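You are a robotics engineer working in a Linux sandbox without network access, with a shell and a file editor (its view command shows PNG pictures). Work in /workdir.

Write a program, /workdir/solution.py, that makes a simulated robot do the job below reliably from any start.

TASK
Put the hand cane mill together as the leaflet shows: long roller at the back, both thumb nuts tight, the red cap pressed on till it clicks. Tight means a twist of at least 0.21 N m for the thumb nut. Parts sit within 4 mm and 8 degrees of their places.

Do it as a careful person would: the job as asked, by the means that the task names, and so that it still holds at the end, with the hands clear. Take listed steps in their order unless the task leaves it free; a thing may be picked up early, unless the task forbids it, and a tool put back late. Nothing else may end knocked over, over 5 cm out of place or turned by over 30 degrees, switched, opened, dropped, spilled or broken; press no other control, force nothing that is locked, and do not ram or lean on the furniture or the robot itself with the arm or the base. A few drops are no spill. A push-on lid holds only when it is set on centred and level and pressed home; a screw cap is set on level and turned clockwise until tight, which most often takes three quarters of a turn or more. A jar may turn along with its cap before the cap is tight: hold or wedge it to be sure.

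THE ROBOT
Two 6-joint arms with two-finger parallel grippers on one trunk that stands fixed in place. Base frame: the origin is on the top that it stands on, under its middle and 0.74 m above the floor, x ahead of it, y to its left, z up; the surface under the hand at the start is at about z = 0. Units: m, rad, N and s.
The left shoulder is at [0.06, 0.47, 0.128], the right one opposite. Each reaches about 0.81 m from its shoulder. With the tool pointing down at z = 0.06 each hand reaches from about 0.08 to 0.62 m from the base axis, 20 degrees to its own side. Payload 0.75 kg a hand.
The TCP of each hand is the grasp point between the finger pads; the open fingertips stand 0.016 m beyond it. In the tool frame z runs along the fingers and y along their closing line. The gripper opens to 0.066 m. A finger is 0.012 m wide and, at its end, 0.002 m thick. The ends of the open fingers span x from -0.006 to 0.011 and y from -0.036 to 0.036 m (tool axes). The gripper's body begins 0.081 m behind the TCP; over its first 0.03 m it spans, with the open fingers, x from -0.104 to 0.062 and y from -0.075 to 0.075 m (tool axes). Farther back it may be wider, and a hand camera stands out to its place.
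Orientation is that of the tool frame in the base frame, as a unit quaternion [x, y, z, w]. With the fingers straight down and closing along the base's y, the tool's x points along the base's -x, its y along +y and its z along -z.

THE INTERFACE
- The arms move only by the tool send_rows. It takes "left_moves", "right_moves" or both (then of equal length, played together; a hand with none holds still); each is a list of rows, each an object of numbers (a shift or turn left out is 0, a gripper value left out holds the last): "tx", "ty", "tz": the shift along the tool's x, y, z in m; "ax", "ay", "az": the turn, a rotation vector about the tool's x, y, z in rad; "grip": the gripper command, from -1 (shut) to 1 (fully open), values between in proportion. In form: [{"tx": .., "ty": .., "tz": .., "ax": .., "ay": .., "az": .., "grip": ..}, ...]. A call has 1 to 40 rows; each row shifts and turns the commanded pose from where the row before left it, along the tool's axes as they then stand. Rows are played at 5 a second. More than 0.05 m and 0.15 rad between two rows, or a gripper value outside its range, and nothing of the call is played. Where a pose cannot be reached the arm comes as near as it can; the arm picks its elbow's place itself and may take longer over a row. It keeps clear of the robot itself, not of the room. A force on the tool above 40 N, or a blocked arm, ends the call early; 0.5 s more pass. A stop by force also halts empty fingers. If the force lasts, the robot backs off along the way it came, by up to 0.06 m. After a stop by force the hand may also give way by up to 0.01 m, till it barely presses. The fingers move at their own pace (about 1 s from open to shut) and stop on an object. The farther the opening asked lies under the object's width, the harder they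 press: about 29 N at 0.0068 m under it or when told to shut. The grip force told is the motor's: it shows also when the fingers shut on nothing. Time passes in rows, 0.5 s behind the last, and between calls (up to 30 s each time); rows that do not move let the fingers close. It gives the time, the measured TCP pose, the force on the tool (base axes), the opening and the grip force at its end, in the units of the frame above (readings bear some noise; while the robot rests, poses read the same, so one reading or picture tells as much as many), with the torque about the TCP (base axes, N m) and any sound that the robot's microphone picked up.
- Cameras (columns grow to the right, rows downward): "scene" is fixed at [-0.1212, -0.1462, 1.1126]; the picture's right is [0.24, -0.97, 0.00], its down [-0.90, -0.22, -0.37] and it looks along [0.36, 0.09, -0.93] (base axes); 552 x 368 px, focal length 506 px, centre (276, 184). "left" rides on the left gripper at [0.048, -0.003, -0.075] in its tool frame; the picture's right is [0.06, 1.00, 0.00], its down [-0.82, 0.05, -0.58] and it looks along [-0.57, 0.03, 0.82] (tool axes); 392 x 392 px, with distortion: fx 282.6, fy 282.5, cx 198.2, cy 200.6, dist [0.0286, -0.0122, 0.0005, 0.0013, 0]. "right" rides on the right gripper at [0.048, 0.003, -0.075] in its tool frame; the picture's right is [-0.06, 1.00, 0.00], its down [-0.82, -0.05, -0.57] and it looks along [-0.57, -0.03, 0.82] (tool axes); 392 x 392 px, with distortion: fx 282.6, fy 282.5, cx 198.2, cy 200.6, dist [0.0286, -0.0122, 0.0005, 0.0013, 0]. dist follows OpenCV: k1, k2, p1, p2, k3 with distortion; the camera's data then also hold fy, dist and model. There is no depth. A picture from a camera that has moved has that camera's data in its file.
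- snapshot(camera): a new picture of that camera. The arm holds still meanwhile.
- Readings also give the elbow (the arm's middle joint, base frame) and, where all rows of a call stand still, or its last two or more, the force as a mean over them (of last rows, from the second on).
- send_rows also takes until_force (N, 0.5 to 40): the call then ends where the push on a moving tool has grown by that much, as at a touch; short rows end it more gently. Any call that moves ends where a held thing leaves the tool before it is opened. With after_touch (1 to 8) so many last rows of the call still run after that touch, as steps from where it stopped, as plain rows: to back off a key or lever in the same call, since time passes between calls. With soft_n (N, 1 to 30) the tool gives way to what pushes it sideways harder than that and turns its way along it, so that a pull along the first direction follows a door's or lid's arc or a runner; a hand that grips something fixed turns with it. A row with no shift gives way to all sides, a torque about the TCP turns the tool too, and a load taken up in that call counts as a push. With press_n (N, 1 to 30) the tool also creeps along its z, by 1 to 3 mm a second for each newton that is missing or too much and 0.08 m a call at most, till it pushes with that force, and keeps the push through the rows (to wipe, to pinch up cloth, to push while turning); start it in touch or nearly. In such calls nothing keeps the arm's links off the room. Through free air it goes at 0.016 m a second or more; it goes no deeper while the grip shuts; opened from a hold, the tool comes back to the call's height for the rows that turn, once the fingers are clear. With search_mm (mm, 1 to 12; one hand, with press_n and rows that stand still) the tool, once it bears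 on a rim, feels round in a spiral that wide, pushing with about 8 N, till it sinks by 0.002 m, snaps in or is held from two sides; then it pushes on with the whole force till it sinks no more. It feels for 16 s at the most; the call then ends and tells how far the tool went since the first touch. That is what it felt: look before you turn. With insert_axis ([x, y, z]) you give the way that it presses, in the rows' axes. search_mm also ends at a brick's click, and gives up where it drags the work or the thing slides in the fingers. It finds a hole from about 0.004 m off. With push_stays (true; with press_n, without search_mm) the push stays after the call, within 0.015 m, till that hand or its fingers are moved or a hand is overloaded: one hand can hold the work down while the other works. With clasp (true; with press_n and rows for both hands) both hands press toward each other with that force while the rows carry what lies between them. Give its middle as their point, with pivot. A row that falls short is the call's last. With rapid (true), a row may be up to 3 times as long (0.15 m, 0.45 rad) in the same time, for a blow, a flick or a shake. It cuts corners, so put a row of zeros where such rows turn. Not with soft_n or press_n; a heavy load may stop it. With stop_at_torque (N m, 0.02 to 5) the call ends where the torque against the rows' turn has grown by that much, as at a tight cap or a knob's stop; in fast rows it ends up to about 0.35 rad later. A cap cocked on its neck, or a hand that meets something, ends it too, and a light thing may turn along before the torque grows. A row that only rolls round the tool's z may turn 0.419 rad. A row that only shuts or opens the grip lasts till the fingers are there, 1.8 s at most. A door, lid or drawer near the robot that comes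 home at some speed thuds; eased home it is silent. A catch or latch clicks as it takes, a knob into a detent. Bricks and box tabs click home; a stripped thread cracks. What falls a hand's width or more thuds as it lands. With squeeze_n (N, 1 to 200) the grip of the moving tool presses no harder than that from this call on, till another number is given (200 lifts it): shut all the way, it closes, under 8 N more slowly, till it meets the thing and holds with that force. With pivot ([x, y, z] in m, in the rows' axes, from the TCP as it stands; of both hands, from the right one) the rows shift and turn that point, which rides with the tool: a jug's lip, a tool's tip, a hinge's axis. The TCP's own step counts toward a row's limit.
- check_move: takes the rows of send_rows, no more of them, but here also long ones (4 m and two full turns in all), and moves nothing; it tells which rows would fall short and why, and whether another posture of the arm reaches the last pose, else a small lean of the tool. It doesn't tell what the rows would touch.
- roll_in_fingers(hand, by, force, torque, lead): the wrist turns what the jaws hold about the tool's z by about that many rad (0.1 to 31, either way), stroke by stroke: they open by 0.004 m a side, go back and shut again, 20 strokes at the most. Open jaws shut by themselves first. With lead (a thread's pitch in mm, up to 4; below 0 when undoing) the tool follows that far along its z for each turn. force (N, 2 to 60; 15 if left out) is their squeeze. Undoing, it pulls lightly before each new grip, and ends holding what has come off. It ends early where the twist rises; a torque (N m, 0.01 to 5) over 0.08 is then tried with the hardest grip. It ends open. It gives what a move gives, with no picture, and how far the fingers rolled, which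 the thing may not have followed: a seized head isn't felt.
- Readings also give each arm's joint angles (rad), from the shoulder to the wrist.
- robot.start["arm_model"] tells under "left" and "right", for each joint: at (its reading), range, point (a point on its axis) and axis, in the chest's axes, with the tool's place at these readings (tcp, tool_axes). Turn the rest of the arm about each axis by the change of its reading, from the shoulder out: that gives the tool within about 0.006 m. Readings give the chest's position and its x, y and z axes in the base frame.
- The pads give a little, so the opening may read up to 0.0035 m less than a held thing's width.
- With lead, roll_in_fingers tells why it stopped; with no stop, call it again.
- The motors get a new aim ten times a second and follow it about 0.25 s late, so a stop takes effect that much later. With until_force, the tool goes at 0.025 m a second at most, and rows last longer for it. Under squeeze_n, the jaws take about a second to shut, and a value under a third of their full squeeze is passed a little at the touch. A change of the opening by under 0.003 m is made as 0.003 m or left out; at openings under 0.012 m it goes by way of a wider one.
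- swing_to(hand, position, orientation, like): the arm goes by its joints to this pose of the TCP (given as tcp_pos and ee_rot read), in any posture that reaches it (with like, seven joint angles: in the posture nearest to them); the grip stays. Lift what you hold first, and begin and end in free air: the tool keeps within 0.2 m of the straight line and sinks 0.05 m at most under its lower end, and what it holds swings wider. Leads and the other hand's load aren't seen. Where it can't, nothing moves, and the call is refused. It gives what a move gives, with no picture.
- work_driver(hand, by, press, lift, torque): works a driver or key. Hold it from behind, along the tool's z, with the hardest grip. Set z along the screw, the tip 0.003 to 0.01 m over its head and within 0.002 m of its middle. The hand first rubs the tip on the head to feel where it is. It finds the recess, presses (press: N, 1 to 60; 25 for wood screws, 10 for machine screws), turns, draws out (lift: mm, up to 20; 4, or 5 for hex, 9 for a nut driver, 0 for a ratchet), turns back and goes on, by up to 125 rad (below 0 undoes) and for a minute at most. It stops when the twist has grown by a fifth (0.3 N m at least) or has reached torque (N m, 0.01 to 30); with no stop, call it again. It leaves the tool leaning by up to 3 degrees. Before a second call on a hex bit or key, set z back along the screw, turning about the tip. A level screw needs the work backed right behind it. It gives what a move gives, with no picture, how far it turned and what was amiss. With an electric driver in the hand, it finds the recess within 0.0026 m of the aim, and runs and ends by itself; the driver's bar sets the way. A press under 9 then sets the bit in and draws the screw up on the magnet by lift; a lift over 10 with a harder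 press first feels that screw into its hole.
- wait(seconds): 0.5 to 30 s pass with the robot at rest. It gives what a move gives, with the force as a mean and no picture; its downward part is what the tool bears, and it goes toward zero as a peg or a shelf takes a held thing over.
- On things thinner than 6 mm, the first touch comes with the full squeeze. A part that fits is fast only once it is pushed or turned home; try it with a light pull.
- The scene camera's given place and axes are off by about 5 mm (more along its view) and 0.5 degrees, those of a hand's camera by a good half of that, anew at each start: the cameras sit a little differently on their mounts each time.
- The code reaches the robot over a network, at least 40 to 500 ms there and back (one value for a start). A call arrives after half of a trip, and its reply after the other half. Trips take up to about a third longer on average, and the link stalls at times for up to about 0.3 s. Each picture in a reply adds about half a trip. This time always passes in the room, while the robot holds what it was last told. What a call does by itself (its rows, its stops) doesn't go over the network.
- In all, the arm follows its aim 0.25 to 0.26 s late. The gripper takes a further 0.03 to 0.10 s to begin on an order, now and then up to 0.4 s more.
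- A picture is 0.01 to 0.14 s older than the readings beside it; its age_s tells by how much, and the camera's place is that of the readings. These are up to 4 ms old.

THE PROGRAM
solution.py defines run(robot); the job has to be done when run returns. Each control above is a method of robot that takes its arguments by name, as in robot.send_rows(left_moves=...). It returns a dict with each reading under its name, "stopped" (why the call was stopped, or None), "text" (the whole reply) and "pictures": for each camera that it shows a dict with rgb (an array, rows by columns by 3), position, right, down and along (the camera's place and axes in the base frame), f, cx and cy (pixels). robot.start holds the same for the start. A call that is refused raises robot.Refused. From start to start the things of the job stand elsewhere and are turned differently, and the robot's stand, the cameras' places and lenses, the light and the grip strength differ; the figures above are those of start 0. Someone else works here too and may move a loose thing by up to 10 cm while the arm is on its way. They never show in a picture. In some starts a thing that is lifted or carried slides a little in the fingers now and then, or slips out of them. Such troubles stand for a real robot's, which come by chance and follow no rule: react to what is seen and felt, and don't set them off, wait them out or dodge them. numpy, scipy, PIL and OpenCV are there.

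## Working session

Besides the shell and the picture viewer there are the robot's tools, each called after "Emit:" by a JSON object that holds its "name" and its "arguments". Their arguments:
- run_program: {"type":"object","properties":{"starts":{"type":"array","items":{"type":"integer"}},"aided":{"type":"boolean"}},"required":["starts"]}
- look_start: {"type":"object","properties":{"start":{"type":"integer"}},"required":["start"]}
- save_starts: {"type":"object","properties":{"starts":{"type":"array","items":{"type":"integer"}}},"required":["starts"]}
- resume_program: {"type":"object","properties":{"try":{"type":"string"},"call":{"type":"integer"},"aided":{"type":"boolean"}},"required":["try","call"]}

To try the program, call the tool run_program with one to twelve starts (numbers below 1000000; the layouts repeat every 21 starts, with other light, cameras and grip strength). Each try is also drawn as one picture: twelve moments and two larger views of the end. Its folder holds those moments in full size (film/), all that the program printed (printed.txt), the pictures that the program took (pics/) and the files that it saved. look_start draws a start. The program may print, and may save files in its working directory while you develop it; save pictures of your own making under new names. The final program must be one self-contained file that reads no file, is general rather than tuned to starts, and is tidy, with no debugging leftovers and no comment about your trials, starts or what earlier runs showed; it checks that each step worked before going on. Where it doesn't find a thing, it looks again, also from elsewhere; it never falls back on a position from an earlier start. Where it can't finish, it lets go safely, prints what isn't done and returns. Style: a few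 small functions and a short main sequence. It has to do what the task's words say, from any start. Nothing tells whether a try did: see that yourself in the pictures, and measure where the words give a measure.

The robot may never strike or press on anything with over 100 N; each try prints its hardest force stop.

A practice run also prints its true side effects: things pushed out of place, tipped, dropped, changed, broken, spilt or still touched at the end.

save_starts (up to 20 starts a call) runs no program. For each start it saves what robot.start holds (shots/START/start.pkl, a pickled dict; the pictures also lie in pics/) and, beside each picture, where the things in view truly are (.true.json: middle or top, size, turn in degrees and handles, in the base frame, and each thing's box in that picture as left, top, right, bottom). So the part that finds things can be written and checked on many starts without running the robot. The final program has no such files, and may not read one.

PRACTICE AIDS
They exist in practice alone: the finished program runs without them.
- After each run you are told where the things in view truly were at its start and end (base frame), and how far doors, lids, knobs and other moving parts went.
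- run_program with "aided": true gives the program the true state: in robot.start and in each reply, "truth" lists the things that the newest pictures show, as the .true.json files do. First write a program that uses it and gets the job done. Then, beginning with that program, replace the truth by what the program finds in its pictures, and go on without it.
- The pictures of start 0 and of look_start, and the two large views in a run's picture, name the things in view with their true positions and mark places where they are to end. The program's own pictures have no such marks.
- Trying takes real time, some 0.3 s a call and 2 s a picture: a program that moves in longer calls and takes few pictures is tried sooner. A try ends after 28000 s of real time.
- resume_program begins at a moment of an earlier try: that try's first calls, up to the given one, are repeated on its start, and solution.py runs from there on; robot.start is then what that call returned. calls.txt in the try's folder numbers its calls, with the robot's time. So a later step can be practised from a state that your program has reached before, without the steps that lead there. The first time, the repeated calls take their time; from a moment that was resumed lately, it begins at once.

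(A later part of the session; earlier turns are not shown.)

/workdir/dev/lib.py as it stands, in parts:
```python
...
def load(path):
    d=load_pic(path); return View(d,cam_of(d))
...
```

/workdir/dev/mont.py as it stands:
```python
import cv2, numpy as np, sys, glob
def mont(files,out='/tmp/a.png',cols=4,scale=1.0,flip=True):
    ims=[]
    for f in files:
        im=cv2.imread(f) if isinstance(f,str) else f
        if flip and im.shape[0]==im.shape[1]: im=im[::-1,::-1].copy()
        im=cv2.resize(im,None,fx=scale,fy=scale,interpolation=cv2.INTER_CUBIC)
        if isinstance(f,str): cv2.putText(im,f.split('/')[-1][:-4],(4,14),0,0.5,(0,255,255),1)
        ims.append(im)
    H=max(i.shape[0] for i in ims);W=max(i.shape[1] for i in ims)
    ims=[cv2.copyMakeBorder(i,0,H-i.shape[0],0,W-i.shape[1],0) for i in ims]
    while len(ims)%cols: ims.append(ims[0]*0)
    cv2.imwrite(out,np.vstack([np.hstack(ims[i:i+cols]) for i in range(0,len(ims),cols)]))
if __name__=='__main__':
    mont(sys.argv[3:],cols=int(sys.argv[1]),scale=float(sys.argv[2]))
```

```bash
cd /workdir; cat src/j_hands.py src/k_job.py
```

```text
# ---------------------------------------------------------------- looking closely

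UNSURE_TURNS = {'plate': (180, 360), 'gear': (10, 30), 'drive gear': (10, 30), **dict.fromkeys(ROLLERS, (15, 90))}
SQUARE_HOLES = {name: Shape(rod((13, 0), (13, top), cue=UNSEEN), rod((1, 0), (1, 1)), marks=[(square(10.5, top), DARK)])
                for name, top in (('gear', 15), ('drive gear', 24))}
SLIDES = np.array([nudge((x, 0, z, 0, swing * DEG, 0)) for x in range(-5, 6) for z in np.arange(-4.5, 17, 1.5)
                   for swing in np.arange(-6, 6.1, 1.5)])


def sight(bench, arm, thing, span, sigma):
    """Corrects a loose thing's pose from a new picture; the first one also settles which way it is turned."""
    view, screens = arm.look(), bench.standing(thing)
    unsure = thing.name in UNSURE_TURNS and not (thing.known or thing.swings)
    guesses = turns(thing.pose, *UNSURE_TURNS[thing.name]) if unsure else [thing.pose]
    found = max((refit(view, thing.shape, guess, span, sigma, screens) for guess in guesses), key=lambda found: found.quality)
    log('SIGHT', thing.name, round(found.quality, 2), found.count, found.pose[:3, 3] - thing.pose[:3, 3])
    if found.quality < 0.36:
        thing.give_up()
    thing.pose, thing.known = found.pose, True
    if unsure and thing.name in SQUARE_HOLES:
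        log('SQUARE', np.array([evidence([view], SQUARE_HOLES[thing.name], pose, screens) for pose in turns(thing.pose, 30, 90)]))
        thing.pose = max(turns(thing.pose, 30, 90), key=lambda pose: evidence([view], SQUARE_HOLES[thing.name], pose, screens))


def check_load(bench, arm, view):
    """Corrects where the thing sits in the fingers, in which it may slide and swing. False if that doesn't show."""
    thing, pad, screens = arm.held, arm.pose @ frame(PAD), bench.standing()
    if not arm.holding:
        raise Trouble('the %s left the fingers' % thing.name)

    def refine(guess):
        return fit([view], thing.shape, guess, (1.2, .3, 1.2, .01, .03, .03), pad, spans=(4, 3, 2, 2), screens=screens)

    def merit(other):
        change = gap(pad, other.pose @ inv(found.pose) @ pad)
        return other.quality - 0.003 * norm(change[:3]) - 0.005 * min(30, norm(change[3:]) / DEG)

    found = refine(arm.pose @ arm.first_grasp)
    for good, swings in ((0.6, range(-26, 27, 13)), (0.45, range(-91, 92, 13))):
        if found.quality < good:
            hinges = [pad @ frame(turn=(0, swing * DEG, 0)) for swing in swings]
            other = max((refine(guess) for hinge in hinges for guess in search(
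                view, thing.shape, hinge @ inv(pad) @ arm.load, hinge @ SLIDES @ inv(hinge), 3, screens)), key=merit)
            log('  alt', round(found.quality, 2), round(other.quality, 2), gap(pad, other.pose @ inv(found.pose) @ pad) / UNITS)
            if merit(other) > found.quality + 0.06:
                found, arm.first_grasp = other, inv(arm.pose) @ other.pose
    log('LOAD', thing.name, round(found.quality, 2), gap(pad, found.pose @ inv(arm.load) @ pad) / UNITS, round(arm.width, 1))
    arm.grasp = inv(arm.pose) @ found.pose
    return found.quality > 0.38


def check_mill(bench, arm, view, span):
    """Corrects where the mill stands, if enough of it shows."""
    screens = [(thing.shape, arm.load if thing is arm.held else thing.pose) for thing in bench.things
               if not thing.fitted and thing is not bench.foot]
    found = refit(view, bench.mill(), bench.foot.pose, span, (2, 2, 1.5, .008, .008, .008), screens)
    log('MILL', round(found.quality, 2), found.count, gap(bench.foot.pose, found.pose) / UNITS)
    if found.count > 80:
        if found.quality < 0.3:
            bench.foot.give_up()
        bench.move_mill(found.pose)


def watch(bench, arm, place, span=10):
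    """Looks at the load and at the mill, and tells where the load is from its place."""
    view = arm.look()
    check_mill(bench, arm, view, span)
    shown, end = check_load(bench, arm, view), bench.foot.pose @ place @ inv(arm.grasp)
    log('SEEN', gap(bench.foot.pose @ place, arm.load) / UNITS)
    if not (shown and arm.reaches(end) and clearance(arm.bodies(arm.solve(end))[:3], bench.standing() + FIXTURES) > -2):
        raise Trouble('the %s has shifted too far in the fingers' % arm.held.name)
    return gap(bench.foot.pose @ place, arm.load)


# ---------------------------------------------------------------- taking

def approach(bench, plan, goal):
    """Brings an open hand over the thing, and plans anew if that turns out to stand otherwise than was thought."""
    for _ in range(4):
        arm, thing = plan.arm, plan.thing
        log('PLAN', thing.name, arm.side, round(plan.cost, 1), 'lean', round(180 - tilt_of(plan.grasp) / DEG), thing.middle)
        before = thing.pose
        bench.park(bench.other(arm))
        arm.grip(opening(thing, 34))
        bench.travel(arm, above(thing.pose @ plan.grip, 50))
        sight(bench, arm, thing, 25, (6, 6, 1.5, .012, .012, .1))
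        if norm(thing.pose[:3, 3] - before[:3, 3]) < 10 and norm(gap(before, thing.pose)[3:]) < 5 * DEG:
            return plan
        plan = plan_move(bench, thing, goal)
        if not plan.arm:
            break
    raise Trouble('no way to take the %s to its place' % thing.name)


def close_on(bench, plan):
    """Lowers the fingers round the thing, checking where it is on the way, and shuts them."""
    arm, thing = plan.arm, plan.thing
    arm.grip(opening(thing, 14))
    clear = min(40, thing.top - apply(thing.pose @ plan.grip, PAD)[2] + 11)
    for height, pace, sigma in ((clear, 10, 2), (0, 4, 1)):
        arm.move(above(thing.pose @ plan.grip, height), pace)
        sight(bench, arm, thing, 8, (sigma, sigma, 1.2, .007, .007, .04))
    for tries_left in (2, 1, 0):
        miss = gap(frame(PAD), inv(arm.pose) @ thing.pose @ plan.grip @ frame(PAD))
        if norm(miss[:3]) < 1.3 or not tries_left:
            break
        arm.move(thing.pose @ plan.grip, 2)
    log('miss', miss / UNITS)
    miss *= [1, 0, 1, 0, 1, not thing.hold.flats]
    arm.held, arm.grasp = thing, frame(PAD) @ nudge(miss) @ frame(-PAD) @ plan.grasp
    arm.first_grasp = arm.grasp
    arm.grip(0)


def lift_clear(bench, arm):
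    """Raises the hand straight up till its load is well free of everything."""
    rise = next((rise for rise in range(0, 150, 10)
                 if clearance([(arm.held.shape, above(arm.load, rise))], bench.standing()) > 0), 0)
    arm.move(above(arm.pose, rise + 35), 6, free=False)


def take(bench, plan, goal):
    """Picks a thing up; a roller that lies swings upright between the fingers. Returns the plan that was followed."""
    plan = approach(bench, plan, goal)
    arm, thing = plan.arm, plan.thing
    close_on(bench, plan)
    if thing.swings:
        arc = [hinged(thing, plan.grasp, part) for part in np.linspace(0, 1, 10)]
        arm.grip(0, newtons=6)
        arm.follow([angles for a, b in zip(arc, arc[1:]) for angles in arm.line(b, a)], 5, free=False)
        arm.grip(0)
    lift_clear(bench, arm)
    check_load(bench, arm, arm.look())
    return plan


# ---------------------------------------------------------------- placing

def bring(arm, seat, offset, free):
    """Moves the load to an offset from its seat, given in upright axes on the seat, and tells where it got to."""
    axes = seat if tilt_of(seat) < 0.1 else frame(seat[:3, 3])
    arm.move(axes @ frame(offset) @ inv(axes) @ seat @ inv(arm.grasp), 3, free)
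    return gap(axes, arm.load @ inv(seat) @ axes)


def hover(arm, seat, spot, free):
    for _ in range(3):
        at = bring(arm, seat, spot, free)
        log('  over', np.array(spot), at / UNITS)
        if norm(at[:2] - spot[:2]) < 0.8:
            break
    return at


def descend(arm, seat, at, ledges):
    """Lowers the load till it stands, in short and gentle steps where it may catch."""
    track, height, stride = at[:2], at[2], 24
    while height > -6:
        before, near = at[2], [ledge for ledge in (*ledges, 0) if ledge < height + 4]
        height = max([height - stride] + [min(ledge + 2, height - 2.2) for ledge in near])
        at = bring(arm, seat, (*track, height), free=False)
        log('  down', round(height, 1), at / UNITS, arm.force)
        lag, caught = at[2] - height, before - at[2] < 0.8 or any(-3 < at[2] - ledge < 1 for ledge in ledges)
        if lag > (2.3 if caught else 6):
            break
        stride = 3 if lag > 2 else 24
    return at


def insert(bench, arm, place, ledges, depth=4):
    """Works the load down to within depth of its place on the foot, pecking where it catches on a ledge."""
    height, lead = ledges[0] + 3, np.zeros(2)
    for peck in range(14):
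        seat = bench.foot.pose @ place
        aside = 0.55 * np.sqrt(max(0, peck - 1)) * np.array([np.cos(2.4 * peck), np.sin(2.4 * peck)])
        start = hover(arm, seat, (*aside + lead, height), height > ledges[0])
        end = descend(arm, seat, start, ledges)
        at = watch(bench, arm, place)
        if at[2] < depth:
            log('IN', arm.held.name, 'pecks', peck + 1)
            return
        lead, rise = np.clip(0.7 * lead + 0.3 * (start - end)[:2], -1.5, 1.5), 3 + 20 * norm(at[3:5])
        height = at[2] + rise
        arm.move(above(arm.pose, rise), 3, free=False)
    raise Trouble('the %s does not go in' % arm.held.name)


def let_go(arm):
    """Opens the fingers and draws them up past the thing, which it returns."""
    thing, pose = arm.held, arm.load
    arm.grip(opening(thing, 8))
    thing.pose, thing.known, arm.held = pose, False, None
    arm.move(above(arm.pose, min(45, thing.top - arm.lowest + 15)), 5, free=False)
    return thing


def set_down(bench, arm, seat):
    """Puts the load on the table."""
    bench.travel(arm, above(seat, 16) @ inv(arm.grasp))
    check_load(bench, arm, arm.look())
    descend(arm, seat, hover(arm, seat, (0, 0, 6), True), [])
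    thing = let_go(arm)
    sight(bench, arm, thing, 15, (3, 3, 2, .02, .02, .05))


def put_aside(bench, arm):
    """Sets the load down on the free spot that is easiest to get to: upright if it can, else as it hangs."""
    lift_clear(bench, arm)
    check_load(bench, arm, arm.look())
    thing, obstacles, spots = arm.held, bench.standing() + FIXTURES, free_spots(bench, arm.held)[:20]
    for attitude in (np.eye(4), arm.load):
        seats = [resting(thing.shape, spin(turn * DEG) @ attitude, spot) for spot in spots for turn in range(0, 360, 30)]
        plan = cheapest(Plan(effort(arm, [seat @ inv(arm.grasp)], 45, opening(thing, 8), obstacles), seat=seat)
                        for seat in roomy(bench, thing, seats))
        if plan.cost < np.inf:
            bench.park(bench.other(arm))
            return set_down(bench, arm, plan.seat)
    raise Trouble('no room to put the %s down' % thing.name)


def shift(bench, thing, goal):
    """Moves a loose thing to a goal on the table."""
    log('SHIFT', thing.name, thing.middle)
    plan = plan_move(bench, thing, goal)
    if not plan.arm:
        raise Trouble('no way to move the %s' % thing.name)
    plan = take(bench, plan, goal)
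    set_down(bench, plan.arm, plan.seat)


def make_room(bench, thing):
    """Moves the neighbour that is most in the way of taking a thing, if there is one; True if so."""
    neighbours = [other for other in bench.loose() if other is not thing and norm(other.middle - thing.middle) < 150]
    costs = [cheapest(takings(bench, thing, other)).cost for other in neighbours]
    if not neighbours or min(costs) + 6 >= cheapest(takings(bench, thing)).cost:
        return False
    neighbour = neighbours[np.argmin(costs)]
    shift(bench, neighbour, on_table(bench, [spot for spot in free_spots(bench, neighbour) if norm(spot - thing.middle) > 130][:6]))
    return True


def hand_over(bench, thing, goal, limit):
    """Stands a thing where it is easier to take on, or first lays it down where it can be stood up; True if it can."""
    spots = free_spots(bench, thing)
    stop = stopover(bench, thing, [on_table(bench, [spot]) for spot in spots[:12]], goal, limit - 3)
    if not stop and limit == np.inf and (thing.upturned or thing.lying and not thing.swings):
        stops = [on_its_side(bench, spot, turn * DEG) for spot in spots[:5] for turn in range(0, 360, 45)]
        stop = stopover(bench, thing, stops, on_table(bench, spots[:3]), limit)
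    if stop:
        shift(bench, thing, stop)
    return bool(stop)


def fetch(bench, things, goal):
    """Takes the handiest of some things, after moving it or a neighbour if that is needed. Returns the plan."""
    for _ in range(5):
        plan = cheapest(plan_move(bench, thing, goal) for thing in things)
        if plan.cost < 20 or not (make_room(bench, plan.thing) or hand_over(bench, plan.thing, goal, plan.cost)):
            if plan.arm:
                return take(bench, plan, goal)
            break
    raise Trouble('no way to take the %s to its place' % things[0].name)


# ---------------------------------------------------------------- thumb nuts and cap

THREAD_PITCH = 1.25
FREE_RUN = 28
TIGHT = 0.36


def wrist_range(bench, arm):
    """The wrist's angles between which the hand can roll where it is."""
    obstacles = bench.obstacles(arm)

    def free(angle):
        angles = np.r_[arm.joints[:5], angle]
        return clearance(arm.bodies(angles)[:1], obstacles) > 3 and arm.base_room(arm.forward(angles)) > 0

    return [[arm.angles[5], *itertools.takewhile(free, np.linspace(arm.angles[5], end, 30))][-1] for end in (-2.75, 2.75)]


def grip_anew(arm, angle, sink):
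    """Lets the nut go, rolls back to a wrist angle, and holds it again, lightly."""
    arm.grip(opening(arm.held, 9))
    arm.send([arm.aim @ frame((0, 0, sink))])
    arm.roll(angle - arm.angles[5], 0.41)
    arm.grip(opening(arm.held, -4))


def tighten(arm):
    """Turns on in small steps till the twist is well over what is asked for; False if it stays low."""
    arm.grip(0)
    twists = []
    while len(twists) < 14 and max(twists, default=0) < TIGHT:
        arm.roll(0.05, 0.1)
        twists.append(arm.twist)
    log('TIGHTEN', np.array(twists))
    return np.median(twists[-3:]) > TIGHT - 0.08


def screw_on(bench, arm, place, ledges):
    """Sets a nut on its stud, runs it down in strokes of the wrist, slowly toward the end, and tightens it."""
    insert(bench, arm, place, ledges, depth=11.5)
    (first, last), turned = wrist_range(bench, arm), 0
    log('RANGE', first, last)
    arm.rezero()
    arm.send([arm.aim @ frame((0, 0, 3))])
    while turned < 2 * FREE_RUN and last - first > 1:
        fast, before = turned < FREE_RUN - 1, arm.angles[5]
        free = arm.roll(min(last - before, FREE_RUN - turned if fast else np.inf), 0.41 if fast else 0.1, stop_at_torque=0.15)
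        stroke = arm.angles[5] - before
        turned += stroke
        log('  stroke', round(turned, 1), free, arm.twist, arm.force, tr('nut'))
        if free or last - arm.angles[5] < 0.7:
            grip_anew(arm, first, stroke * THREAD_PITCH / (2 * np.pi))
        if not free and tighten(arm):
            return
    raise Trouble('the nut does not get tight')


def press_on(bench, arm, place, ledges):
    """Sets the cap on its pin and presses it till it clicks."""
    clicks = arm.clicks
    insert(bench, arm, place, ledges, depth=ledges[0] - 3)
    for newtons in (14, 22, 30, 30):
        if arm.clicks == clicks:
            arm.press(newtons)
            watch(bench, arm, place)
    if arm.clicks == clicks:
        raise Trouble('the cap does not click')


# ---------------------------------------------------------------- the job

# Where a kind of part goes on the foot, the heights over that at which it may catch, its turns, and how it is put on.
Step = namedtuple('Step', 'name spots height ledges turns put', defaults=(None, insert))
STEPS = [Step('cup', [CUP_SEAT], 16, [14]),
         Step('bush', BEARINGS, 16.5, [13.5]),
         Step('short roller', BEARINGS[1:], 21, [57.4, 18, 13], range(15, 360, 30)),
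         Step('long roller', BEARINGS[:1], 21, [57.4, 18, 13], range(0, 360, 90)),
         Step('spacer', STUDS, 30, [91]),
         Step('plate', [(0, PLATE_Y)], 99, [50.5, 26, 22, 8.5], [0]),
         Step('nut', STUDS, 107, [14, 7], put=screw_on),
         Step('drive gear', BEARINGS[:1], 107.5, [52.8, 42], range(0, 360, 90)),
         Step('gear', BEARINGS[1:], 107.5, [17.5, 11.8], range(15, 360, 30)),
         Step('crank', BEARINGS[:1], 131.5, [28.8, 18], [0]),
         Step('cap', BEARINGS[:1], 147.5, [12.8], put=press_on)]


def fitted_at(bench, names, place):
    """The part with one of the names that has been put on the foot over or under a place, if any."""
    return next((thing for thing in bench.things if thing.fitted and thing.name in names
                 and norm((inv(bench.foot.pose) @ thing.pose - place)[:2, 3]) < 10), None)


def empty_places(bench, step):
    places = [frame((*spot, step.height)) for spot in step.spots]
    return [place for place in places if not fitted_at(bench, [step.name], place)]


def seats_for(bench, step, thing):
    """The poses that a thing may take on the mill; a gear's square hole has to match its roller's square."""
    for place in empty_places(bench, step):
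        base = bench.foot.pose @ place
        for seat in [base @ spin(turn * DEG) for turn in step.turns] if step.turns else upright(thing, base):
            if step.name != 'gear' or abs(wrap(yaw_of(inv(fitted_at(bench, ROLLERS, place).pose) @ seat), np.pi / 2)) < 15 * DEG:
                yield seat


def leave(bench, arm, place):
    """Lets a part go on the mill, and checks that it sits in its place."""
    thing = let_go(arm)
    view, thing.pose = arm.look(), bench.foot.pose @ place
    check_mill(bench, arm, view, 10)
    seat = bench.foot.pose @ place
    found = refit(view, thing.shape, seat, 8, (1.5, 1.5, 2, .02, .02, .06), bench.standing(thing))
    miss = gap(seat, found.pose)
    log('RESULT', thing.name, round(found.quality, 2), miss / UNITS, tr(thing.name))
    thing.fitted = found.quality > 0.25 and norm(miss[:3]) < 3.5 and norm(miss[3:5]) < 5 * DEG
    thing.pose = seat if thing.fitted else found.pose
    if not thing.fitted:
        raise Trouble('the %s does not sit in its place' % thing.name)


def carry_over(bench, arm, place, rise):
    """Brings the load over its place. The plate would hide the mill from there, so it goes a little past it first."""
    goal = above(bench.foot.pose @ place, rise) @ inv(arm.grasp)
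    for past in (75, 55, 40) if arm.held.name == 'plate' else ():
        stop = frame(-past * unit(goal[:3, 0] * [1, 1, 0])) @ goal
        if arm.reaches(stop) and clearance(arm.bodies(arm.solve(stop)), bench.obstacles(arm)) > 8:
            bench.travel(arm, stop)
            watch(bench, arm, place, 20)
            break
    bench.travel(arm, above(bench.foot.pose @ place, rise) @ inv(arm.grasp))
    watch(bench, arm, place, 20)


def fit_part(bench, step):
    """Puts one part of a step on the mill; one that is on the foot but not in its place comes first."""
    things = bench.loose(step.name)
    amiss = [thing for thing in things if bench.foot.shape.distance(apply(inv(bench.foot.pose), [thing.middle]) * [1, 1, 0])[0] < 5]
    plan = fetch(bench, amiss or things, Goal(partial(seats_for, bench, step), step.ledges[0] + 15, step.put is screw_on))
    arm, place = plan.arm, inv(bench.foot.pose) @ plan.seat
    carry_over(bench, arm, place, step.ledges[0] + 12)
    step.put(bench, arm, place, step.ledges)
    leave(bench, arm, place)


def recover(bench):
    """Finds what has been lost, and empties the hands."""
    for arm in bench.arms:
        if arm.held:
            arm.grip(0)
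        if arm.held and not arm.holding:
            arm.held.pose, arm.held.lost = frame(arm.load[:3, 3] * [1, 1, 0]), True
            arm.held = None
            bench.lift(arm, 165)
            arm.grip(OPEN)
    for thing in [thing for thing in bench.things if thing.lost]:
        look_again(bench, thing)
    for arm in bench.arms:
        if arm.held:
            put_aside(bench, arm)


def carry_out(bench, step):
    """Puts all parts of a step on the mill, starting afresh after trouble."""
    for _ in range(len(step.spots) + 7):
        try:
            recover(bench)
            log('=====', step.name, checkpoint(bench))
            fit_part(bench, step)
        except (Trouble, bench.robot.Refused) as trouble:
            print('Trouble with the %s: %s.' % (step.name, trouble))
            log('TROUBLE', trouble)
        if not empty_places(bench, step):
            return
    raise Lost('the %s is not in its place' % step.name)


def withdraw(bench):
    """Sets down what a hand still holds, and takes both hands clear."""
    for arm in bench.arms:
        with suppress(Trouble, bench.robot.Refused):
            if arm.held:
                put_aside(bench, arm)
        with suppress(Trouble, bench.robot.Refused):
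            bench.park(arm)


def run(robot):
    bench, steps = Bench(robot), list(STEPS)
    try:
        explore(bench)
        while steps:
            carry_out(bench, steps[0])
            steps.pop(0)
        print('The mill is put together.')
    except (Lost, Trouble, robot.Refused) as trouble:
        print('Stopped: %s. Not done: %s.' % (trouble, ', '.join(step.name for step in steps)))
    withdraw(bench)
```

```bash
cd /workdir; cat dev/lib.py dev/s.sh dev/d.sh solution.py; ls; ls dev; ls -d */ | head -50
```

```text
import glob,os,sys
for f in sorted(glob.glob('/workdir/src/[a-z]_*.py')):
    exec(compile(open(f).read(),f,'exec'),globals())
import json,pickle,time
from mont import mont
np.set_printoptions(precision=2,suppress=True,linewidth=200)
def cam_of(p):
    U,_,V=np.linalg.svd(np.array([p['right'],p['down'],p['along']]).T); T=frame(np.array(p['position'])*1000); T[:3,:3]=U@V; return T
def load_pic(path):
    d=json.load(open(path[:-4]+'.json')); d['rgb']=cv2.imread(path)[:,:,::-1].copy(); return d
def load(path):
    d=load_pic(path); return View(d,cam_of(d))
COLS=((0,255,255),(255,0,255),(255,255,0),(0,0,255),(0,255,0),(255,128,0))
def overlay(view,items,scale=2,screens=(),text='',normals=False):
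    im=cv2.resize((view.image[:,:,::-1]*255).astype(np.uint8),None,fx=scale,fy=scale,interpolation=cv2.INTER_CUBIC)
    for k,(shape,pose) in enumerate(items):
        _,_,px,n,c=view.edges(shape,pose,[s for s in screens if s[0] is not shape],4)
        for (u,v),m in zip(px,n):
            p=(int((u+.5)*scale),int((v+.5)*scale)); cv2.circle(im,p,1 if scale>=2 else 0,COLS[k%6],-1)
            if normals: cv2.line(im,p,(int(p[0]+6*m[0]),int(p[1]+6*m[1])),COLS[k%6])
    if im.shape[0]==im.shape[1]: im=im[::-1,::-1].copy()
    if text: cv2.putText(im,text,(4,14),0,0.5,(0,255,255),1)
    return im
def sheet(ims,cols=4,scale=1.0,out='/tmp/a.png'): mont(ims,out,cols,scale,flip=False)
NAMES={'mill foot':'foot','strainer cup':'cup','bearing plate':'plate','thumb nut':'nut','crank cap':'cap'}
def truth_pose(t):
    n=NAMES.get(t['name'],t['name'])
    if n not in SHAPES: return n,None
    c=np.array(t['centre'])*1000; sh=SHAPES[n]; R=spin((t['yaw']-90*(n=='crank'))*DEG)
    mid={'foot':np.array([0,-8,60.5])}.get(n,sh.middle)
    if t['tilt']>45: R=R@frame(turn=(0,np.pi/2,0))
    T=frame(c-R[:3,:3]@mid)@R
    if t['tilt']<5 and abs(T[2,3])<1.5: T[2,3]=0
    return n,T
def truth_things(bench,truth):
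    for t in (truth['things'] if isinstance(truth,dict) else truth):
        n,T=truth_pose(t)
        if T is not None and not any(o.name==n and norm(o.pose[:3,3]-T[:3,3])<15 for o in bench.things):
            bench.things.append(Thing(n,T))
DBG={'n':0,'on':False,'calls':0}
def name_of(shape): return next((k for k,v in SHAPES.items() if v is shape),'?')
def dbg(view,items,text,screens=()):
    if not DBG['on']: return
    os.makedirs('dbg',exist_ok=True); DBG['n']+=1
    cv2.imwrite(f"dbg/{DBG['n']:04d}.jpg",overlay(view,items,2,screens,f"{DBG['n']} c{DBG['calls']} {text}"))
_fit=fit
def fit(views,shape,guess,sigma,*a,**k):
    r=_fit(views,shape,guess,sigma,*a,**k)
    if DBG['on'] and views:
        dbg(views[-1],[(shape,r.pose)],f'{name_of(shape)} q{r.quality:.2f} n{r.count}',k.get('screens',()))
    return r
def log(*a):
    with open('log.txt','a') as f: print(f"c{DBG['calls']} #{DBG['n']}",*a,file=f)
TIMES={}; T0=time.time()
def times(): print('wall',round(time.time()-T0),'cpu',round(time.process_time()),{k:(n,round(t)) for k,(n,t) in TIMES.items()})
class Spy:
    def __init__(s,robot): s.r=robot; s.start=robot.start; s.Refused=robot.Refused; DBG['on']=True
    def __getattr__(s,name):
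        def call(**k):
            t0=time.time(); r=getattr(s.r,name)(**k); DBG['calls']+=1; e=TIMES.setdefault(name,[0,0]); e[0]+=1; e[1]+=time.time()-t0
            DBG['time']=r.get('time_s',DBG.get('time'))
            if r.get('truth'):
                DBG['truth']=r['truth']
                for t in tlist(r['truth']): DBG.setdefault('seen',{})[t['name'],*np.round(t['centre'],2)]=t
            with open('calls.pkl','ab') as f: pickle.dump((name,k,{a:b for a,b in r.items() if a!='pictures'}),f)
            extra=[l for l in r['text'].split('\n') if not l.startswith(('stops so far','truth','left_','right_','time_s','chest','left joints','right joints'))]
            if extra and name!='snapshot': log('   ROBOT',name,' / '.join(extra)[:600])
            return r
        return call

UNITS=np.array([1,1,1,DEG,DEG,DEG])
def tlist(T): return [] if not T else T['things'] if isinstance(T,dict) else T
def tr(name):
    T=tlist(DBG.get('truth')); f=[x for x in T if x['name']=='mill foot']
    if not f: return None
    F=truth_pose(f[0])[1]; P=[(apply(inv(F),np.array(x['centre'])*1000),x) for x in T if NAMES.get(x['name'],x['name'])==name]
    return [(p.round(1).tolist(),round(x['yaw']-f[0]['yaw'])%360,x['tilt']) for p,x in P if abs(p[0])<140 and abs(p[1])<70]
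def checkpoint(b):
    os.makedirs('state',exist_ok=True)
    keep=('zero','shift','way','shoulder','mount','aim','drift','angles','width','clicks')
    pickle.dump(([{k:getattr(a,k) for k in keep} for a in b.arms],[dict(vars(t)) for t in b.things]),open(f"state/{DBG['calls']}.pkl",'wb'))
    return f"t{DBG.get('time',0):.0f} cpu{time.process_time():.0f}"
def restore(robot,path):
    A,T=pickle.load(open(path,'rb'))
    robot.start.setdefault('pictures',{})
    for s in('left','right'): robot.start['pictures'][s]=dict(position=[0,0,0],right=[1,0,0],down=[0,1,0],along=[0,0,1])
    b=Bench(robot)
    for a,v in zip(b.arms,A): vars(a).update(v)
    for v in T: t=Thing(v['name'],v['pose']); vars(t).update(v); b.things.append(t)
    return b
def pack(view): return dict(rgb=(view.image*255+.5).astype(np.uint8),f=view.focal[0],fy=view.focal[1],cx=view.centre[0]+.5,cy=view.centre[1]+.5,dist=view.dist),view.camera
def quiet(f):
    def g(*a,**k):
        on=DBG['on']; DBG['on']=False
        try: return f(*a,**k)
        finally: DBG['on']=on
    return g
def record(kind,bench,arm,view,**k):
    with open('views.pkl','ab') as f: pickle.dump(dict(kind=kind,view=pack(view),side=arm.side,pose=arm.pose,width=arm.width,grasp=arm.grasp,first=arm.first_grasp,held=bench.things.index(arm.held) if arm.held else None,things=[dict(vars(t)) for t in bench.things],call=DBG['calls'],truth=DBG.get('truth'),**k),f)
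_check_load=quiet(check_load)
def check_load(bench,arm,view):
    record('load',bench,arm,view)
    try: return _check_load(bench,arm,view)
    finally: dbg(view,[(arm.held.shape,arm.load)],'load '+arm.held.name,bench.standing())
_check_mill=check_mill
def check_mill(bench,arm,view,span):
    record('mill',bench,arm,view,span=span); return _check_mill(bench,arm,view,span)
_look=Arm.look
def look(self): DBG['view']=_look(self); return DBG['view']
Arm.look=look
_sight=quiet(sight)
def sight(bench,arm,thing,span,sigma):
    before=thing.pose,thing.known
    try: return _sight(bench,arm,thing,span,sigma)
    finally:
        record('sight',bench,arm,DBG['view'],thing=bench.things.index(thing),before=before,span=span,sigma=sigma)
        dbg(DBG['view'],[(thing.shape,thing.pose)],'sight '+thing.name,bench.standing(thing))
def audit(b):
    o=''
    for t in DBG.get('seen',{}).values():
        n,P=truth_pose(t)
        if P is None: continue
        c=[x for x in b.things if x.name==n and x.lying==(tilt_of(P)>1) and norm(x.middle-apply(P,x.shape.core))<(50 if x.lying else 15)]
        if not c: o+=f' MISSING {n}{P[:3,3].round()}'
        elif n in('plate','crank','foot') and abs(wrap(yaw_of(c[0].pose@inv(P))))>.1: o+=f' YAW {n} {wrap(yaw_of(c[0].pose@inv(P)))/DEG:.0f}'
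    log('AUDIT',len(b.things),o)
_explore=quiet(explore)
def explore(b): _explore(b); audit(b)
look_again=quiet(look_again)
_settle=settle
def settle(views,shape,guess,screens):
    r=_settle(views,shape,guess,screens)
    with open('examine.pkl','ab') as f: pickle.dump(dict(views=[(pack(v),[(sh.points,v.camera@p) for sh,p in v.screens]) for v in views],name=name_of(shape),guess=guess,screens=[(name_of(a),p) for a,p in screens if name_of(a)!='?'],truth=DBG.get('truth'),call=DBG['calls']),f)
    DBG['on']=True
    for v in views: dbg(v,[(shape,r.pose)],f'examine q{r.quality:.2f}',screens)
    DBG['on']=False
    return r
_run=run
def run(robot):
    try: _run(Spy(robot))
    except Exception:
        import traceback; log('CRASH',traceback.format_exc()); raise
    finally: log('END',DBG.get('time'),time.process_time())
#!/bin/bash
# s.sh RUNDIR-prefix [from] [to] [exclude]   full log between calls
cd /workdir; r=$(ls -d runs/$1 | tail -1); grep -v "${4:-zzzz}" $r/log.txt | awk -v a=${2:-0} -v b=${3:-99999} '{c=substr($1,2)+0} c>=a && c<=b' | tr -s ' ' | sed 's/\[ /[/g; s/\(\.[0-9]\)[0-9]\( \|\]\)/\1\2/g; s/np.float64//g' | cut -c1-${W:-150}
#!/bin/bash
# usage: d.sh run cols scale n1 n2 ...  (a-b ranges allowed)
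cd /workdir; python3 - "$@" 2>/dev/null <<'PY'
import sys,glob,cv2; sys.path.insert(0,'dev')
from mont import mont
r=sorted(glob.glob(f'runs/{sys.argv[1]}*'))[-1]; ns=[]
for a in sys.argv[4:]:
    p=a.split('-'); ns+=range(int(p[0]),int(p[-1])+1)
ims=[cv2.imread(f'{r}/dbg/{n:04d}.jpg') for n in ns]
mont([i for i in ims if i is not None],cols=int(sys.argv[2]),scale=float(sys.argv[3]),flip=False)
PY
import sys; sys.path.insert(0,'/workdir/dev')
from lib import run
dev
pics
runs
shots
solution.py
src
start0
M.pkl
__pycache__
an1.py
an10.py
an11.py
an12.py
an13.py
an14.py
an15.py
an2.py
an20.py
an21.py
an22.py
an23.py
an3.py
an30.py
an4.py
an5.py
an6.py
an7.py
an8.py
an9.py
base.py
chk.pkl
d.sh
dims.py
dry.py
dry2.py
dry3.py
exp_nut.py
fing.pkl
footcal.py
footcal2.py
footcal3.py
fr.py
kin.py
l.sh
lay.py
lib.py
lib_old.py
m1.py
m2.py
m3.py
meas.py
mont.py
plantest.py
plot.py
proto.py
proto2.py
rec.py
s.sh
s2_bush.pkl
s2_cal.pkl
s2_plate.pkl
s2_roll.pkl
s2_spacer.pkl
studs.py
sv.py
t1.py
t10.py
t11.py
t12.py
t13.py
t14.py
t15.py
t16.py
t17.py
t18.py
t19.py
t2.py
t20.py
t21.py
t22.py
t23.py
t3.py
t30.py
t4.py
t5.py
t6.py
t7.py
t8.py
t9.py
vis.py
dev/
pics/
runs/
shots/
src/
start0/
```

```bash
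cd /workdir; W=230 dev/s.sh 031_start3 1375 1500 | head -120; cat runs/031_start3/printed.txt | tail -20
```

```text
c1375 #331 down 15.1 [1.1 3.2 19.6 -0.1 -0.3 0.1] [-0.6 1.7 15.2]
c1376 #332 MILL 0.5 704 [0.2 0.0 0.1 -0.0 -0.0 0.0]
c1376 #332 LOAD gear 0.8 [-0.0 0.0 -0.0 -0.0 -0.2 -0. ] 51.7
c1376 #333 SEEN [1.4 3.2 19.5 -0.2 -0.6 0.1]
c1378 #333 over [-1.6 -0.7 22.8 ] [-1.4 -1.2 22.5 -0.1 -0.4 0.2]
c1379 #333 down 19.5 [-2.7 -1.9 19.2 -0.2 0.2 -0.3 ] [-0.8 -2.6 -0.9]
c1380 #333 down 17.3 [-2.5 -2.0 19.0 -0.3 -0.0 -0.2] [-0.5 0.7 11. ]
c1381 #333 down 15.1 [-2.4 -2.0 19.0 -0.3 -0.1 -0.2] [0.9 -2.1 11.5]
c1382 #334 MILL 0.4 710 [0.1 -0.1 -0.3 -0.1 0.0 -0.1 ]
c1382 #334 LOAD gear 0.8 [0.0 -0.0 0.0 0.0 0.2 -0.0] 51.7
c1382 #335 SEEN [-2.1 -1.8 19.2 -0.4 0.1 -0.1]
c1384 #335 over [2.1 -0.0 22.4] [2.3 -0.1 21.2 0.2 0.3 0.2]
c1385 #335 down 19.0 [1.5 0.6 18.8 -0.2 -0.3 -0.1] [2.7 7.6 0.8]
c1386 #335 down 16.8 [1.7 0.5 18.8 -0.0 -0.1 -0.0] [-0.6 -7.9 0.8]
c1387 #335 down 14.6 [1.2 -0.0 18.8 -0.1 -0.3 -0.0] [0.5 -0.1 13.5]
c1388 #336 MILL 0.5 705 [-0.2 0.0 0.4 -0.0 0.0 0.2]
c1388 #336 LOAD gear 0.8 [-0.0 0. -0.0 0.0 0.1 0.0] 51.7
c1388 #337 SEEN [1.0 -0.0 18.4 -0.0 -0.0 -0.3]
c1389 #337 TROUBLE the gear does not go in
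c1392 #337 LOAD gear 0.8 [0.0 -0.0 0.0 0.0 0.2 0.1] 51.7
c1394 #338 LOAD gear 0.7 [0.0 -0.0 -0.0 0.2 0.1 0.1] 51.7
c1395 #339 over [0 0 6] [0.1 1.1 5.4 0.0 0.1 -0.1]
c1396 #339 over [0 0 6] [-0.0 0.2 5.3 -0.1 0.0 0.1]
c1397 #339 down 2 [0.5 1.7 0.8 0.3 0.2 0.1] [-0.8 -2. -0.3]
c1398 #339 down -0.2 [0.4 1.2 -0.1 0.1 0.0 0.2] [0.2 0.5 1.2]
c1399 #339 down -2.4 [0.7 1.1 -2.4 0.1 0.0 0.2] [-0.6 -0.7 5.5]
c1400 #339 down -4.6 [1.0 0.8 -2.7 0.0 -0.0 0.0] [-0.5 0.6 10.3]
c1401 #339 ROBOT send_rows stopped in row 14 (right hand): the force on the tool passed its limit at 42 N (the readings are from after the stop); the commanded pose is now the measured one
c1402 #339 TROUBLE the right arm stopped short
c1405 #339 LOAD gear 0.7 [0.4 0.0 -1.2 0.1 1.2 -0.0] 51.7
c1407 #340 LOAD gear 0.7 [-0.0 0.0 0.0 -0.0 -0.1 0.0] 51.7
c1408 #341 over [0 0 6] [-3.7 -1.1 1.8 0.0 0.5 -0.1]
c1409 #341 over [0 0 6] [0.6 0.2 7.5 0.3 0. -0.1]
c1410 #341 down 2 [0.5 -0. 1.1 -0.3 0.1 0.0] [-0.4 -1.9 -0.2]
c1411 #341 down -0.2 [0.1 1.1 -1.5 0.0 0.2 0.1] [-0.9 -0.7 -0.6]
c1412 #341 down -2.4 [0.5 0.9 -2.6 0.1 0.1 0.1] [1.3 0.6 3.6]
c1413 #341 down -4.6 [0.9 0.7 -2.9 0.2 -0.0 -0.1] [-0.8 1.2 8.5]
c1414 #341 ROBOT send_rows stopped in row 13 (right hand): the force on the tool passed its limit at 46 N (the readings are from after the stop); the commanded pose is now the measured one
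c1415 #341 TROUBLE the right arm stopped short
c1418 #341 LOAD gear 0.7 [-0.0 -0.0 0.1 0.1 0.3 0.0] 51.7
c1420 #342 LOAD gear 0.7 [-0.0 0.0 0.0 -0.0 -0.1 -0. ] 51.7
c1421 #343 over [0 0 6] [-1.5 -1.7 4.7 -0.1 0.3 -0.3]
c1422 #343 over [0 0 6] [0.5 2.2 4.2 -0.1 0.2 0.0]
c1423 #343 over [0 0 6] [1.7 0.5 7.5 0.2 -0.1 0.1]
c1424 #343 down 2 [-0.0 1.5 0.8 -0.0 0.1 0.1] [0.5 0. -0.3]
c1425 #343 down -0.2 [2. 1.4 -0.4 0.1 -0. -0.3] [-2.1 -5. -0.5]
c1426 #343 down -2.4 [0.8 0.8 -3.0 -0.2 0.1 0.1] [-0.6 -0.9 3.8]
c1427 #343 down -4.6 [2.5 0.1 -2.8 -0.1 -0.3 0.3] [-3.2 -5. 2.8]
c1428 #343 ROBOT send_rows stopped in row 13 (right hand): the force on the tool passed its limit at 44 N (the readings are from after the stop); the commanded pose is now the measured one
c1429 #343 TROUBLE the right arm stopped short
c1432 #343 LOAD gear 0.7 [0.1 0. -0.1 0.0 0.5 -0.0] 51.7
c1434 #344 LOAD gear 0.7 [-0.1 -0.0 0.1 -0.0 -0.1 0.0] 51.7
c1435 #345 over [0 0 6] [-1.9 0.4 3.6 0.1 0.2 0.3]
c1436 #345 over [0 0 6] [-0.3 -0.4 5.2 -0.0 0.1 0.3]
c1437 #345 down 2 [-1.2 0.6 1.8 -0.2 0.0 0.3] [-0.6 -0.3 0.9]
c1438 #345 down -0.2 [-0.7 0.2 1.3 0.0 -0.1 -0.3] [-2.6 -3.8 -0.4]
c1439 #345 down -2.4 [0.9 -0.3 -1.1 0.0 -0.1 -0.3] [-1.9 -3.3 -0.2]
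c1440 #345 down -4.6 [0.7 -0.4 -3.0 -0.1 -0.2 -0.3] [1. 2. 9.3]
c1441 #345 ROBOT send_rows stopped in row 12 (right hand): the force on the tool passed its limit at 46 N (the readings are from after the stop); the commanded pose is now the measured one
c1442 #345 TROUBLE the right arm stopped short
c1445 #345 LOAD gear 0.7 [0.0 -0.0 -0.0 -0.0 0.3 0. ] 51.7
c1447 #346 LOAD gear 0.7 [-0.0 -0. 0.0 0.0 -0.1 0.0] 51.7
c1448 #347 over [0 0 6] [1.1 0.2 5.7 0.3 0.2 -0.0]
c1449 #347 over [0 0 6] [-0.1 -1.4 5.8 -0.2 0.1 0.4]
c1450 #347 over [0 0 6] [-1.1 -0.4 5.2 -0.2 0.0 0.0]
c1451 #347 down 2 [0.1 0.0 3.0 -0.2 -0.4 -0.0] [0.5 0.1 1.2]
c1452 #347 down -0.2 [0.7 0.8 1.6 0.0 -0.3 0.0] [-1.7 -2.6 -0.7]
c1453 #347 down -2.4 [-0.8 -0.2 -2.8 -0.2 0.0 0.3 ] [-1. -2.2 3. ]
c1454 #347 down -4.6 [-0.4 -0.4 -2.9 -0.0 -0.2 0.3] [-2.9 -4.5 6.8]
c1455 #347 ROBOT send_rows stopped in row 12 (right hand): the force on the tool passed its limit at 47 N (the readings are from after the stop); the commanded pose is now the measured one
c1456 #347 TROUBLE the right arm stopped short
c1459 #347 LOAD gear 0.7 [-0.0 -0.0 0.0 0.0 0.1 0. ] 51.7
c1461 #348 LOAD gear 0.7 [0.0 0.0 0.0 -0.1 0.0 -0.0] 51.7
c1462 #349 over [0 0 6] [-2.0 1.1 6.0 0.1 0.1 -0.1]
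c1463 #349 over [0 0 6] [-0.1 -0.7 6.4 -0.1 -0.1 0.2]
c1464 #349 over [0 0 6] [-0.0 -1.0 6.1 -0.2 -0.1 0.2]
c1465 #349 down 2 [3.0 -0.5 3.1 -0.0 -0.4 -0.1] [-1.6 -3.7 -1.5]
c1466 #349 down -0.2 [-0.9 -1.6 -1.5 -0.0 0.2 -0.0] [1. 0.6 -0.2]
c1467 #349 down -2.4 [-1.2 -1.4 -2.7 -0.0 0.2 -0. ] [0.7 0.4 4.4]
c1468 #349 down -4.6 [-1.1 -1.5 -2.8 -0.0 0.2 -0. ] [-0.7 -3.2 7.7]
c1469 #349 ROBOT send_rows stopped in row 12 (right hand): the force on the tool passed its limit at 45 N (the readings are from after the stop); the commanded pose is now the measured one
c1470 #349 TROUBLE the right arm stopped short
c1472 #349 LOAD gear 0.7 [0.0 0. -0.1 0.0 0.0 -0.0] 51.7
c1474 #350 LOAD gear 0.7 [-0.0 0.0 0.1 0. -0.1 0.0] 51.7
c1475 #351 over [0 0 6] [-0.7 0.7 4.4 0.0 0.0 0.0]
c1476 #351 over [0 0 6] [-1.1 0.4 4.0 0.0 0.3 0.1]
c1477 #351 over [0 0 6] [-0.0 0.4 7.7 -0.1 -0.0 -0.3]
c1478 #351 down 2 [-1.0 1.6 1.2 0.1 0.2 -0.1] [0.1 0.1 1.6]
c1479 #351 down -0.2 [-1.5 1.8 -1.8 0.2 0.4 -0.0] [-1.4 -1.6 0.3]
c1480 #351 down -2.4 [-0.3 1.2 -2.8 0.1 0.2 -0.0] [0.1 -0.9 4.6]
c1481 #351 down -4.6 [0.1 1.1 -3.0 0.0 0.0 0.2 ] [0.6 -1. 9.8]
c1482 #351 ROBOT send_rows stopped in row 12 (right hand): the force on the tool passed its limit at 44 N (the readings are from after the stop); the commanded pose is now the measured one
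c1485 #351 END 3034.8 262.443253279
Trouble with the bush: the bush is not where it should be.
Trouble with the short roller: the short roller does not go in.
Trouble with the gear: the gear does not go in.
Trouble with the gear: the gear does not go in.
Trouble with the gear: the gear does not go in.
Trouble with the gear: the right arm stopped short.
Trouble with the gear: the right arm stopped short.
Trouble with the gear: the right arm stopped short.
Trouble with the gear: the right arm stopped short.
Trouble with the gear: the right arm stopped short.
Trouble with the gear: the right arm stopped short.
Stopped: the gear is not in its place. Not done: gear, crank, cap.
```

```bash
cd /workdir; grep -n "TIGHTEN\|RANGE\|stroke\|RESULT nut" runs/031_start*/log.txt | cut -c1-220 | head -70
```

```text
runs/031_start18/log.txt:360:c482 #117 RANGE -2.75 2.75
runs/031_start18/log.txt:361:c485 #117   stroke 2.7 True 0.02 [1.9 3.8 0.6] [([-104.7, 11.2, 122.0], 247, 0)]
runs/031_start18/log.txt:362:c490 #117   stroke 8.1 True 0.03 [ 1.1  4.5 -0.2] [([-104.7, 11.2, 121.0], 294, 0)]
runs/031_start18/log.txt:363:c495 #117   stroke 13.6 True 0.04 [-0.6 -2.2  0.1] [([-104.7, 11.2, 120.0], 339, 0)]
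runs/031_start18/log.txt:364:c500 #117   stroke 19.1 True 0.01 [-0.4 -1.3 -0.7] [([-104.7, 11.2, 119.0], 26, 0)]
runs/031_start18/log.txt:365:c505 #117   stroke 24.6 True 0.02 [ 0.9  1.2 -0.3] [([-104.7, 11.2, 118.0], 70, 0)]
runs/031_start18/log.txt:366:c510 #117   stroke 28.0 True 0.03 [0.6 2.2 0.4] [([-104.7, 11.2, 117.0], 238, 0)]
runs/031_start18/log.txt:367:c516 #117   stroke 33.5 True 0.04 [0.9 2.  1.3] [([-104.7, 11.2, 116.0], 284, 0)]
runs/031_start18/log.txt:369:c523 #117   stroke 38.2 False 0.02 [ 0.2  1.3 -0.8] [([-104.7, 11.2, 115.0], 22, 0)]
runs/031_start18/log.txt:370:c534 #117 TIGHTEN [0.27 0.29 0.35 0.32 0.35 0.14 0.23 0.27 0.29 0.39]
runs/031_start18/log.txt:372:c537 #119 RESULT nut 0.7 [-1.18  1.23  0.66  0.45 -0.14  0.19] [([-104.7, 11.2, 115.0], 14, 0)]
runs/031_start18/log.txt:412:c588 #133 RANGE -2.75 2.75
runs/031_start18/log.txt:413:c591 #133   stroke 2.7 True 0.04 [ 2.1 -5.  -1.3] [([-104.7, 11.2, 115.0], 14, 0)]
runs/031_start18/log.txt:414:c596 #133   stroke 8.2 True 0.05 [-0.3 -0.4  1. ] [([-104.7, 11.2, 115.0], 14, 0)]
runs/031_start18/log.txt:415:c601 #133   stroke 13.7 True 0.01 [-0.4 -0.8  0.5] [([-104.7, 11.2, 115.0], 14, 0)]
runs/031_start18/log.txt:416:c606 #133   stroke 19.2 True 0.04 [0.  0.  0.2] [([-104.7, 11.2, 115.0], 14, 0)]
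runs/031_start18/log.txt:417:c611 #133   stroke 24.7 True 0.07 [ 0.7 -0.7  1. ] [([-104.7, 11.2, 115.0], 14, 0)]
runs/031_start18/log.txt:418:c616 #133   stroke 28.0 True 0.02 [ 0.6 -1.2  0. ] [([-104.7, 11.2, 115.0], 14, 0)]
runs/031_start18/log.txt:419:c622 #133   stroke 33.5 True 0.04 [-0.9  0.   0.4] [([-104.7, 11.2, 115.0], 14, 0)]
runs/031_start18/log.txt:421:c629 #133   stroke 38.4 False 0.02 [ 0.8 -1.2 -0.7] [([-104.7, 11.2, 115.0], 14, 0)]
runs/031_start18/log.txt:422:c648 #133 TIGHTEN [0.07 0.04 0.   0.06 0.04 0.07 0.05 0.1  0.07 0.07 0.07 0.03 0.06 0.07]
runs/031_start18/log.txt:424:c650 #133   stroke 40.3 False 0.03 [ 1.  -1.9 -0.7] [([-104.7, 11.2, 115.0], 14, 0)]
runs/031_start18/log.txt:425:c652 #133 TIGHTEN [0.38]
runs/031_start18/log.txt:427:c655 #135 RESULT nut 0.7 [ 0.11 -1.08  1.35  0.21  0.32  0.15] [([-104.7, 11.2, 115.0], 14, 0)]
runs/031_start3/log.txt:713:c872 #205 RANGE -2.75 2.75
runs/031_start3/log.txt:714:c875 #205   stroke 2.7 True 0.02 [-0.1  4.5 -1.3] []
runs/031_start3/log.txt:715:c880 #205   stroke 8.2 True 0.06 [-0.5  0.9  1.5] []
runs/031_start3/log.txt:716:c885 #205   stroke 13.7 True 0.03 [0.3 0.2 0.6] []
runs/031_start3/log.txt:717:c890 #205   stroke 19.2 True 0.08 [-1.   0.1  0.1] []
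runs/031_start3/log.txt:718:c895 #205   stroke 24.7 True 0.05 [0.1 0.9 0. ] []
runs/031_start3/log.txt:719:c900 #205   stroke 28.0 True 0.03 [1.9 4.5 0.5] []
runs/031_start3/log.txt:720:c906 #205   stroke 33.5 True 0.02 [1.9 3.2 0.3] []
runs/031_start3/log.txt:722:c913 #205   stroke 37.7 False 0.03 [0.4 2.2 0.1] []
runs/031_start3/log.txt:723:c915 #205 TIGHTEN [0.36]
runs/031_start3/log.txt:725:c918 #207 RESULT nut 0.6 [-1.95  0.22  1.58 -0.08 -0.1  -0.43] []
runs/031_start3/log.txt:749:c943 #215 RANGE -2.75 2.75
runs/031_start3/log.txt:750:c946 #215   stroke 2.6 True 0.04 [ 1.5  9.6 -1.5] [([-104.4, 11.2, 122.0], 301, 0)]
runs/031_start3/log.txt:751:c951 #215   stroke 8.1 True 0.05 [-0.2 -1.3 -0.7] [([-104.4, 11.2, 121.0], 347, 0)]
runs/031_start3/log.txt:752:c956 #215   stroke 13.6 True 0.03 [ 0.3  1.3 -0.1] [([-104.4, 11.2, 120.0], 31, 0)]
runs/031_start3/log.txt:753:c961 #215   stroke 19.1 True 0.0 [0.4 1.  0.5] [([-104.4, 11.2, 119.0], 77, 0)]
runs/031_start3/log.txt:754:c966 #215   stroke 24.5 True 0.04 [-0.6 -1.9  0. ] [([-104.4, 11.2, 118.0], 121, 0)]
runs/031_start3/log.txt:755:c971 #215   stroke 28.0 True 0.04 [1.4 4.3 0.1] [([-104.4, 11.2, 117.0], 284, 0)]
runs/031_start3/log.txt:756:c977 #215   stroke 33.5 True 0.08 [-0.1  3.9  1.3] [([-104.4, 11.2, 116.0], 329, 0)]
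runs/031_start3/log.txt:758:c984 #215   stroke 38.4 False 0.05 [ 0.5 -0.6 -0.1] [([-104.4, 11.2, 115.0], 52, 0)]
runs/031_start3/log.txt:759:c994 #215 TIGHTEN [0.21 0.24 0.3  0.32 0.43]
runs/031_start3/log.txt:761:c997 #217 RESULT nut 0.67 [-0.07  0.41  0.97 -0.05  0.23 -0.25] [([-104.4, 11.2, 115.0], 41, 0)]
```

```bash
cd /workdir; cat runs/03[01]_start*/log.txt | grep SIGHT | awk '{n=$4; q=$5; if ($5=="roller"||$5=="gear") {n=$4"_"$5; q=$6}; a[n]=a[n]" "q} END{for(k in a) print k":"a[k]}' | cut -c1-400; ls runs/031_start18; python3 - <<'E'
import json,glob
f=sorted(glob.glob('/workdir/start0/pics/*.true.json')+glob.glob('/workdir/shots/0/*.true.json')+glob.glob('/workdir/pics/*.true.json'))[:3]
print(f)
for t in (lambda d: d['things'] if isinstance(d,dict) else d)(json.load(open(f[0]))): print({k:v for k,v in t.items() if k not in('box',)})
E
```

```text
spacer: 0.92 0.91 0.9 0.9 0.92 0.93 0.8 0.8 0.89 0.91 0.91 0.9 0.83 0.81 0.51 0.58 0.91 0.9 0.83 0.47 0.94 0.91 0.82 0.82 0.72 0.69
cap: 0.6 0.51 0.52 0.76 0.8 0.91 0.92
nut: 0.84 0.79 0.74 0.8 0.78 0.74 0.82 0.87 0.83 0.76 0.74 0.77 0.74 0.81 0.74 0.74
plate: 0.95 0.86 0.85 0.98 0.97 0.93 0.9 0.54 0.56 0.44 0.44 0.96 0.97 0.89 0.85 0.93 0.88 0.86
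gear: 0.66 0.77 0.79 0.79 0.66 0.77 0.77 0.76 0.68 0.71 0.77 0.78 0.76 0.69 0.76 0.78 0.77 0.73 0.73 0.77 0.78
bush: 0.62 0.64 0.64 0.37 0.35 0.29 0.01 0.75 0.72 0.7 0.36 0.39 0.28 0.37 0.4 0.32 0.43 0.37 0.3 0.35 0.4 0.29 0.56 0.65 0.68 0.61 0.65 0.69 0.66 0.68 0.66 0.67 0.64 0.73 0.64 0.68 0.74 0.75 0.53 0.64 0.68 0.8 0.79 0.77 0.53 0.72 0.75 0.57 0.67 0.68 0.65 0.66 0.68 0.02 0.49 0.66 0.69 0.51 0.67 0.72 0.76 0.66 0.67
crank: 0.93 0.92 0.98
drive_gear: 0.82 0.96 0.92 0.92 0.84 0.88 0.88
cup: 0.83 0.88 0.89 0.74 0.74 0.75 0.65 0.72 0.7 0.55 0.73 0.67 0.89 0.78 0.73 0.59 0.7 0.72
long_roller: 0.63 0.68 0.7 0.7 0.69 0.66 0.63 0.73 0.67 0.75
short_roller: 0.71 0.77 0.74 0.68 0.51 0.53 0.67 0.25 0.38 0.33 0.4 0.32 0.36 0.26 0.36 0.28 0.4 0.3 0.4 0.35 0.48 0.53 0.5 0.63 0.59 0.55 0.63 0.51 0.52 0.59 0.61 0.66 0.65 0.67 0.37 0.51 0.59 0.51 0.43 0.41 0.7 0.68 0.68 0.78
calls.pkl
calls.txt
dbg
film
film.png
log.txt
pics
printed.txt
solution.py
state
views.pkl
[]Traceback (most recent call last):
  File "<stdin>", line 4, in <module>
IndexError: list index out of range
```

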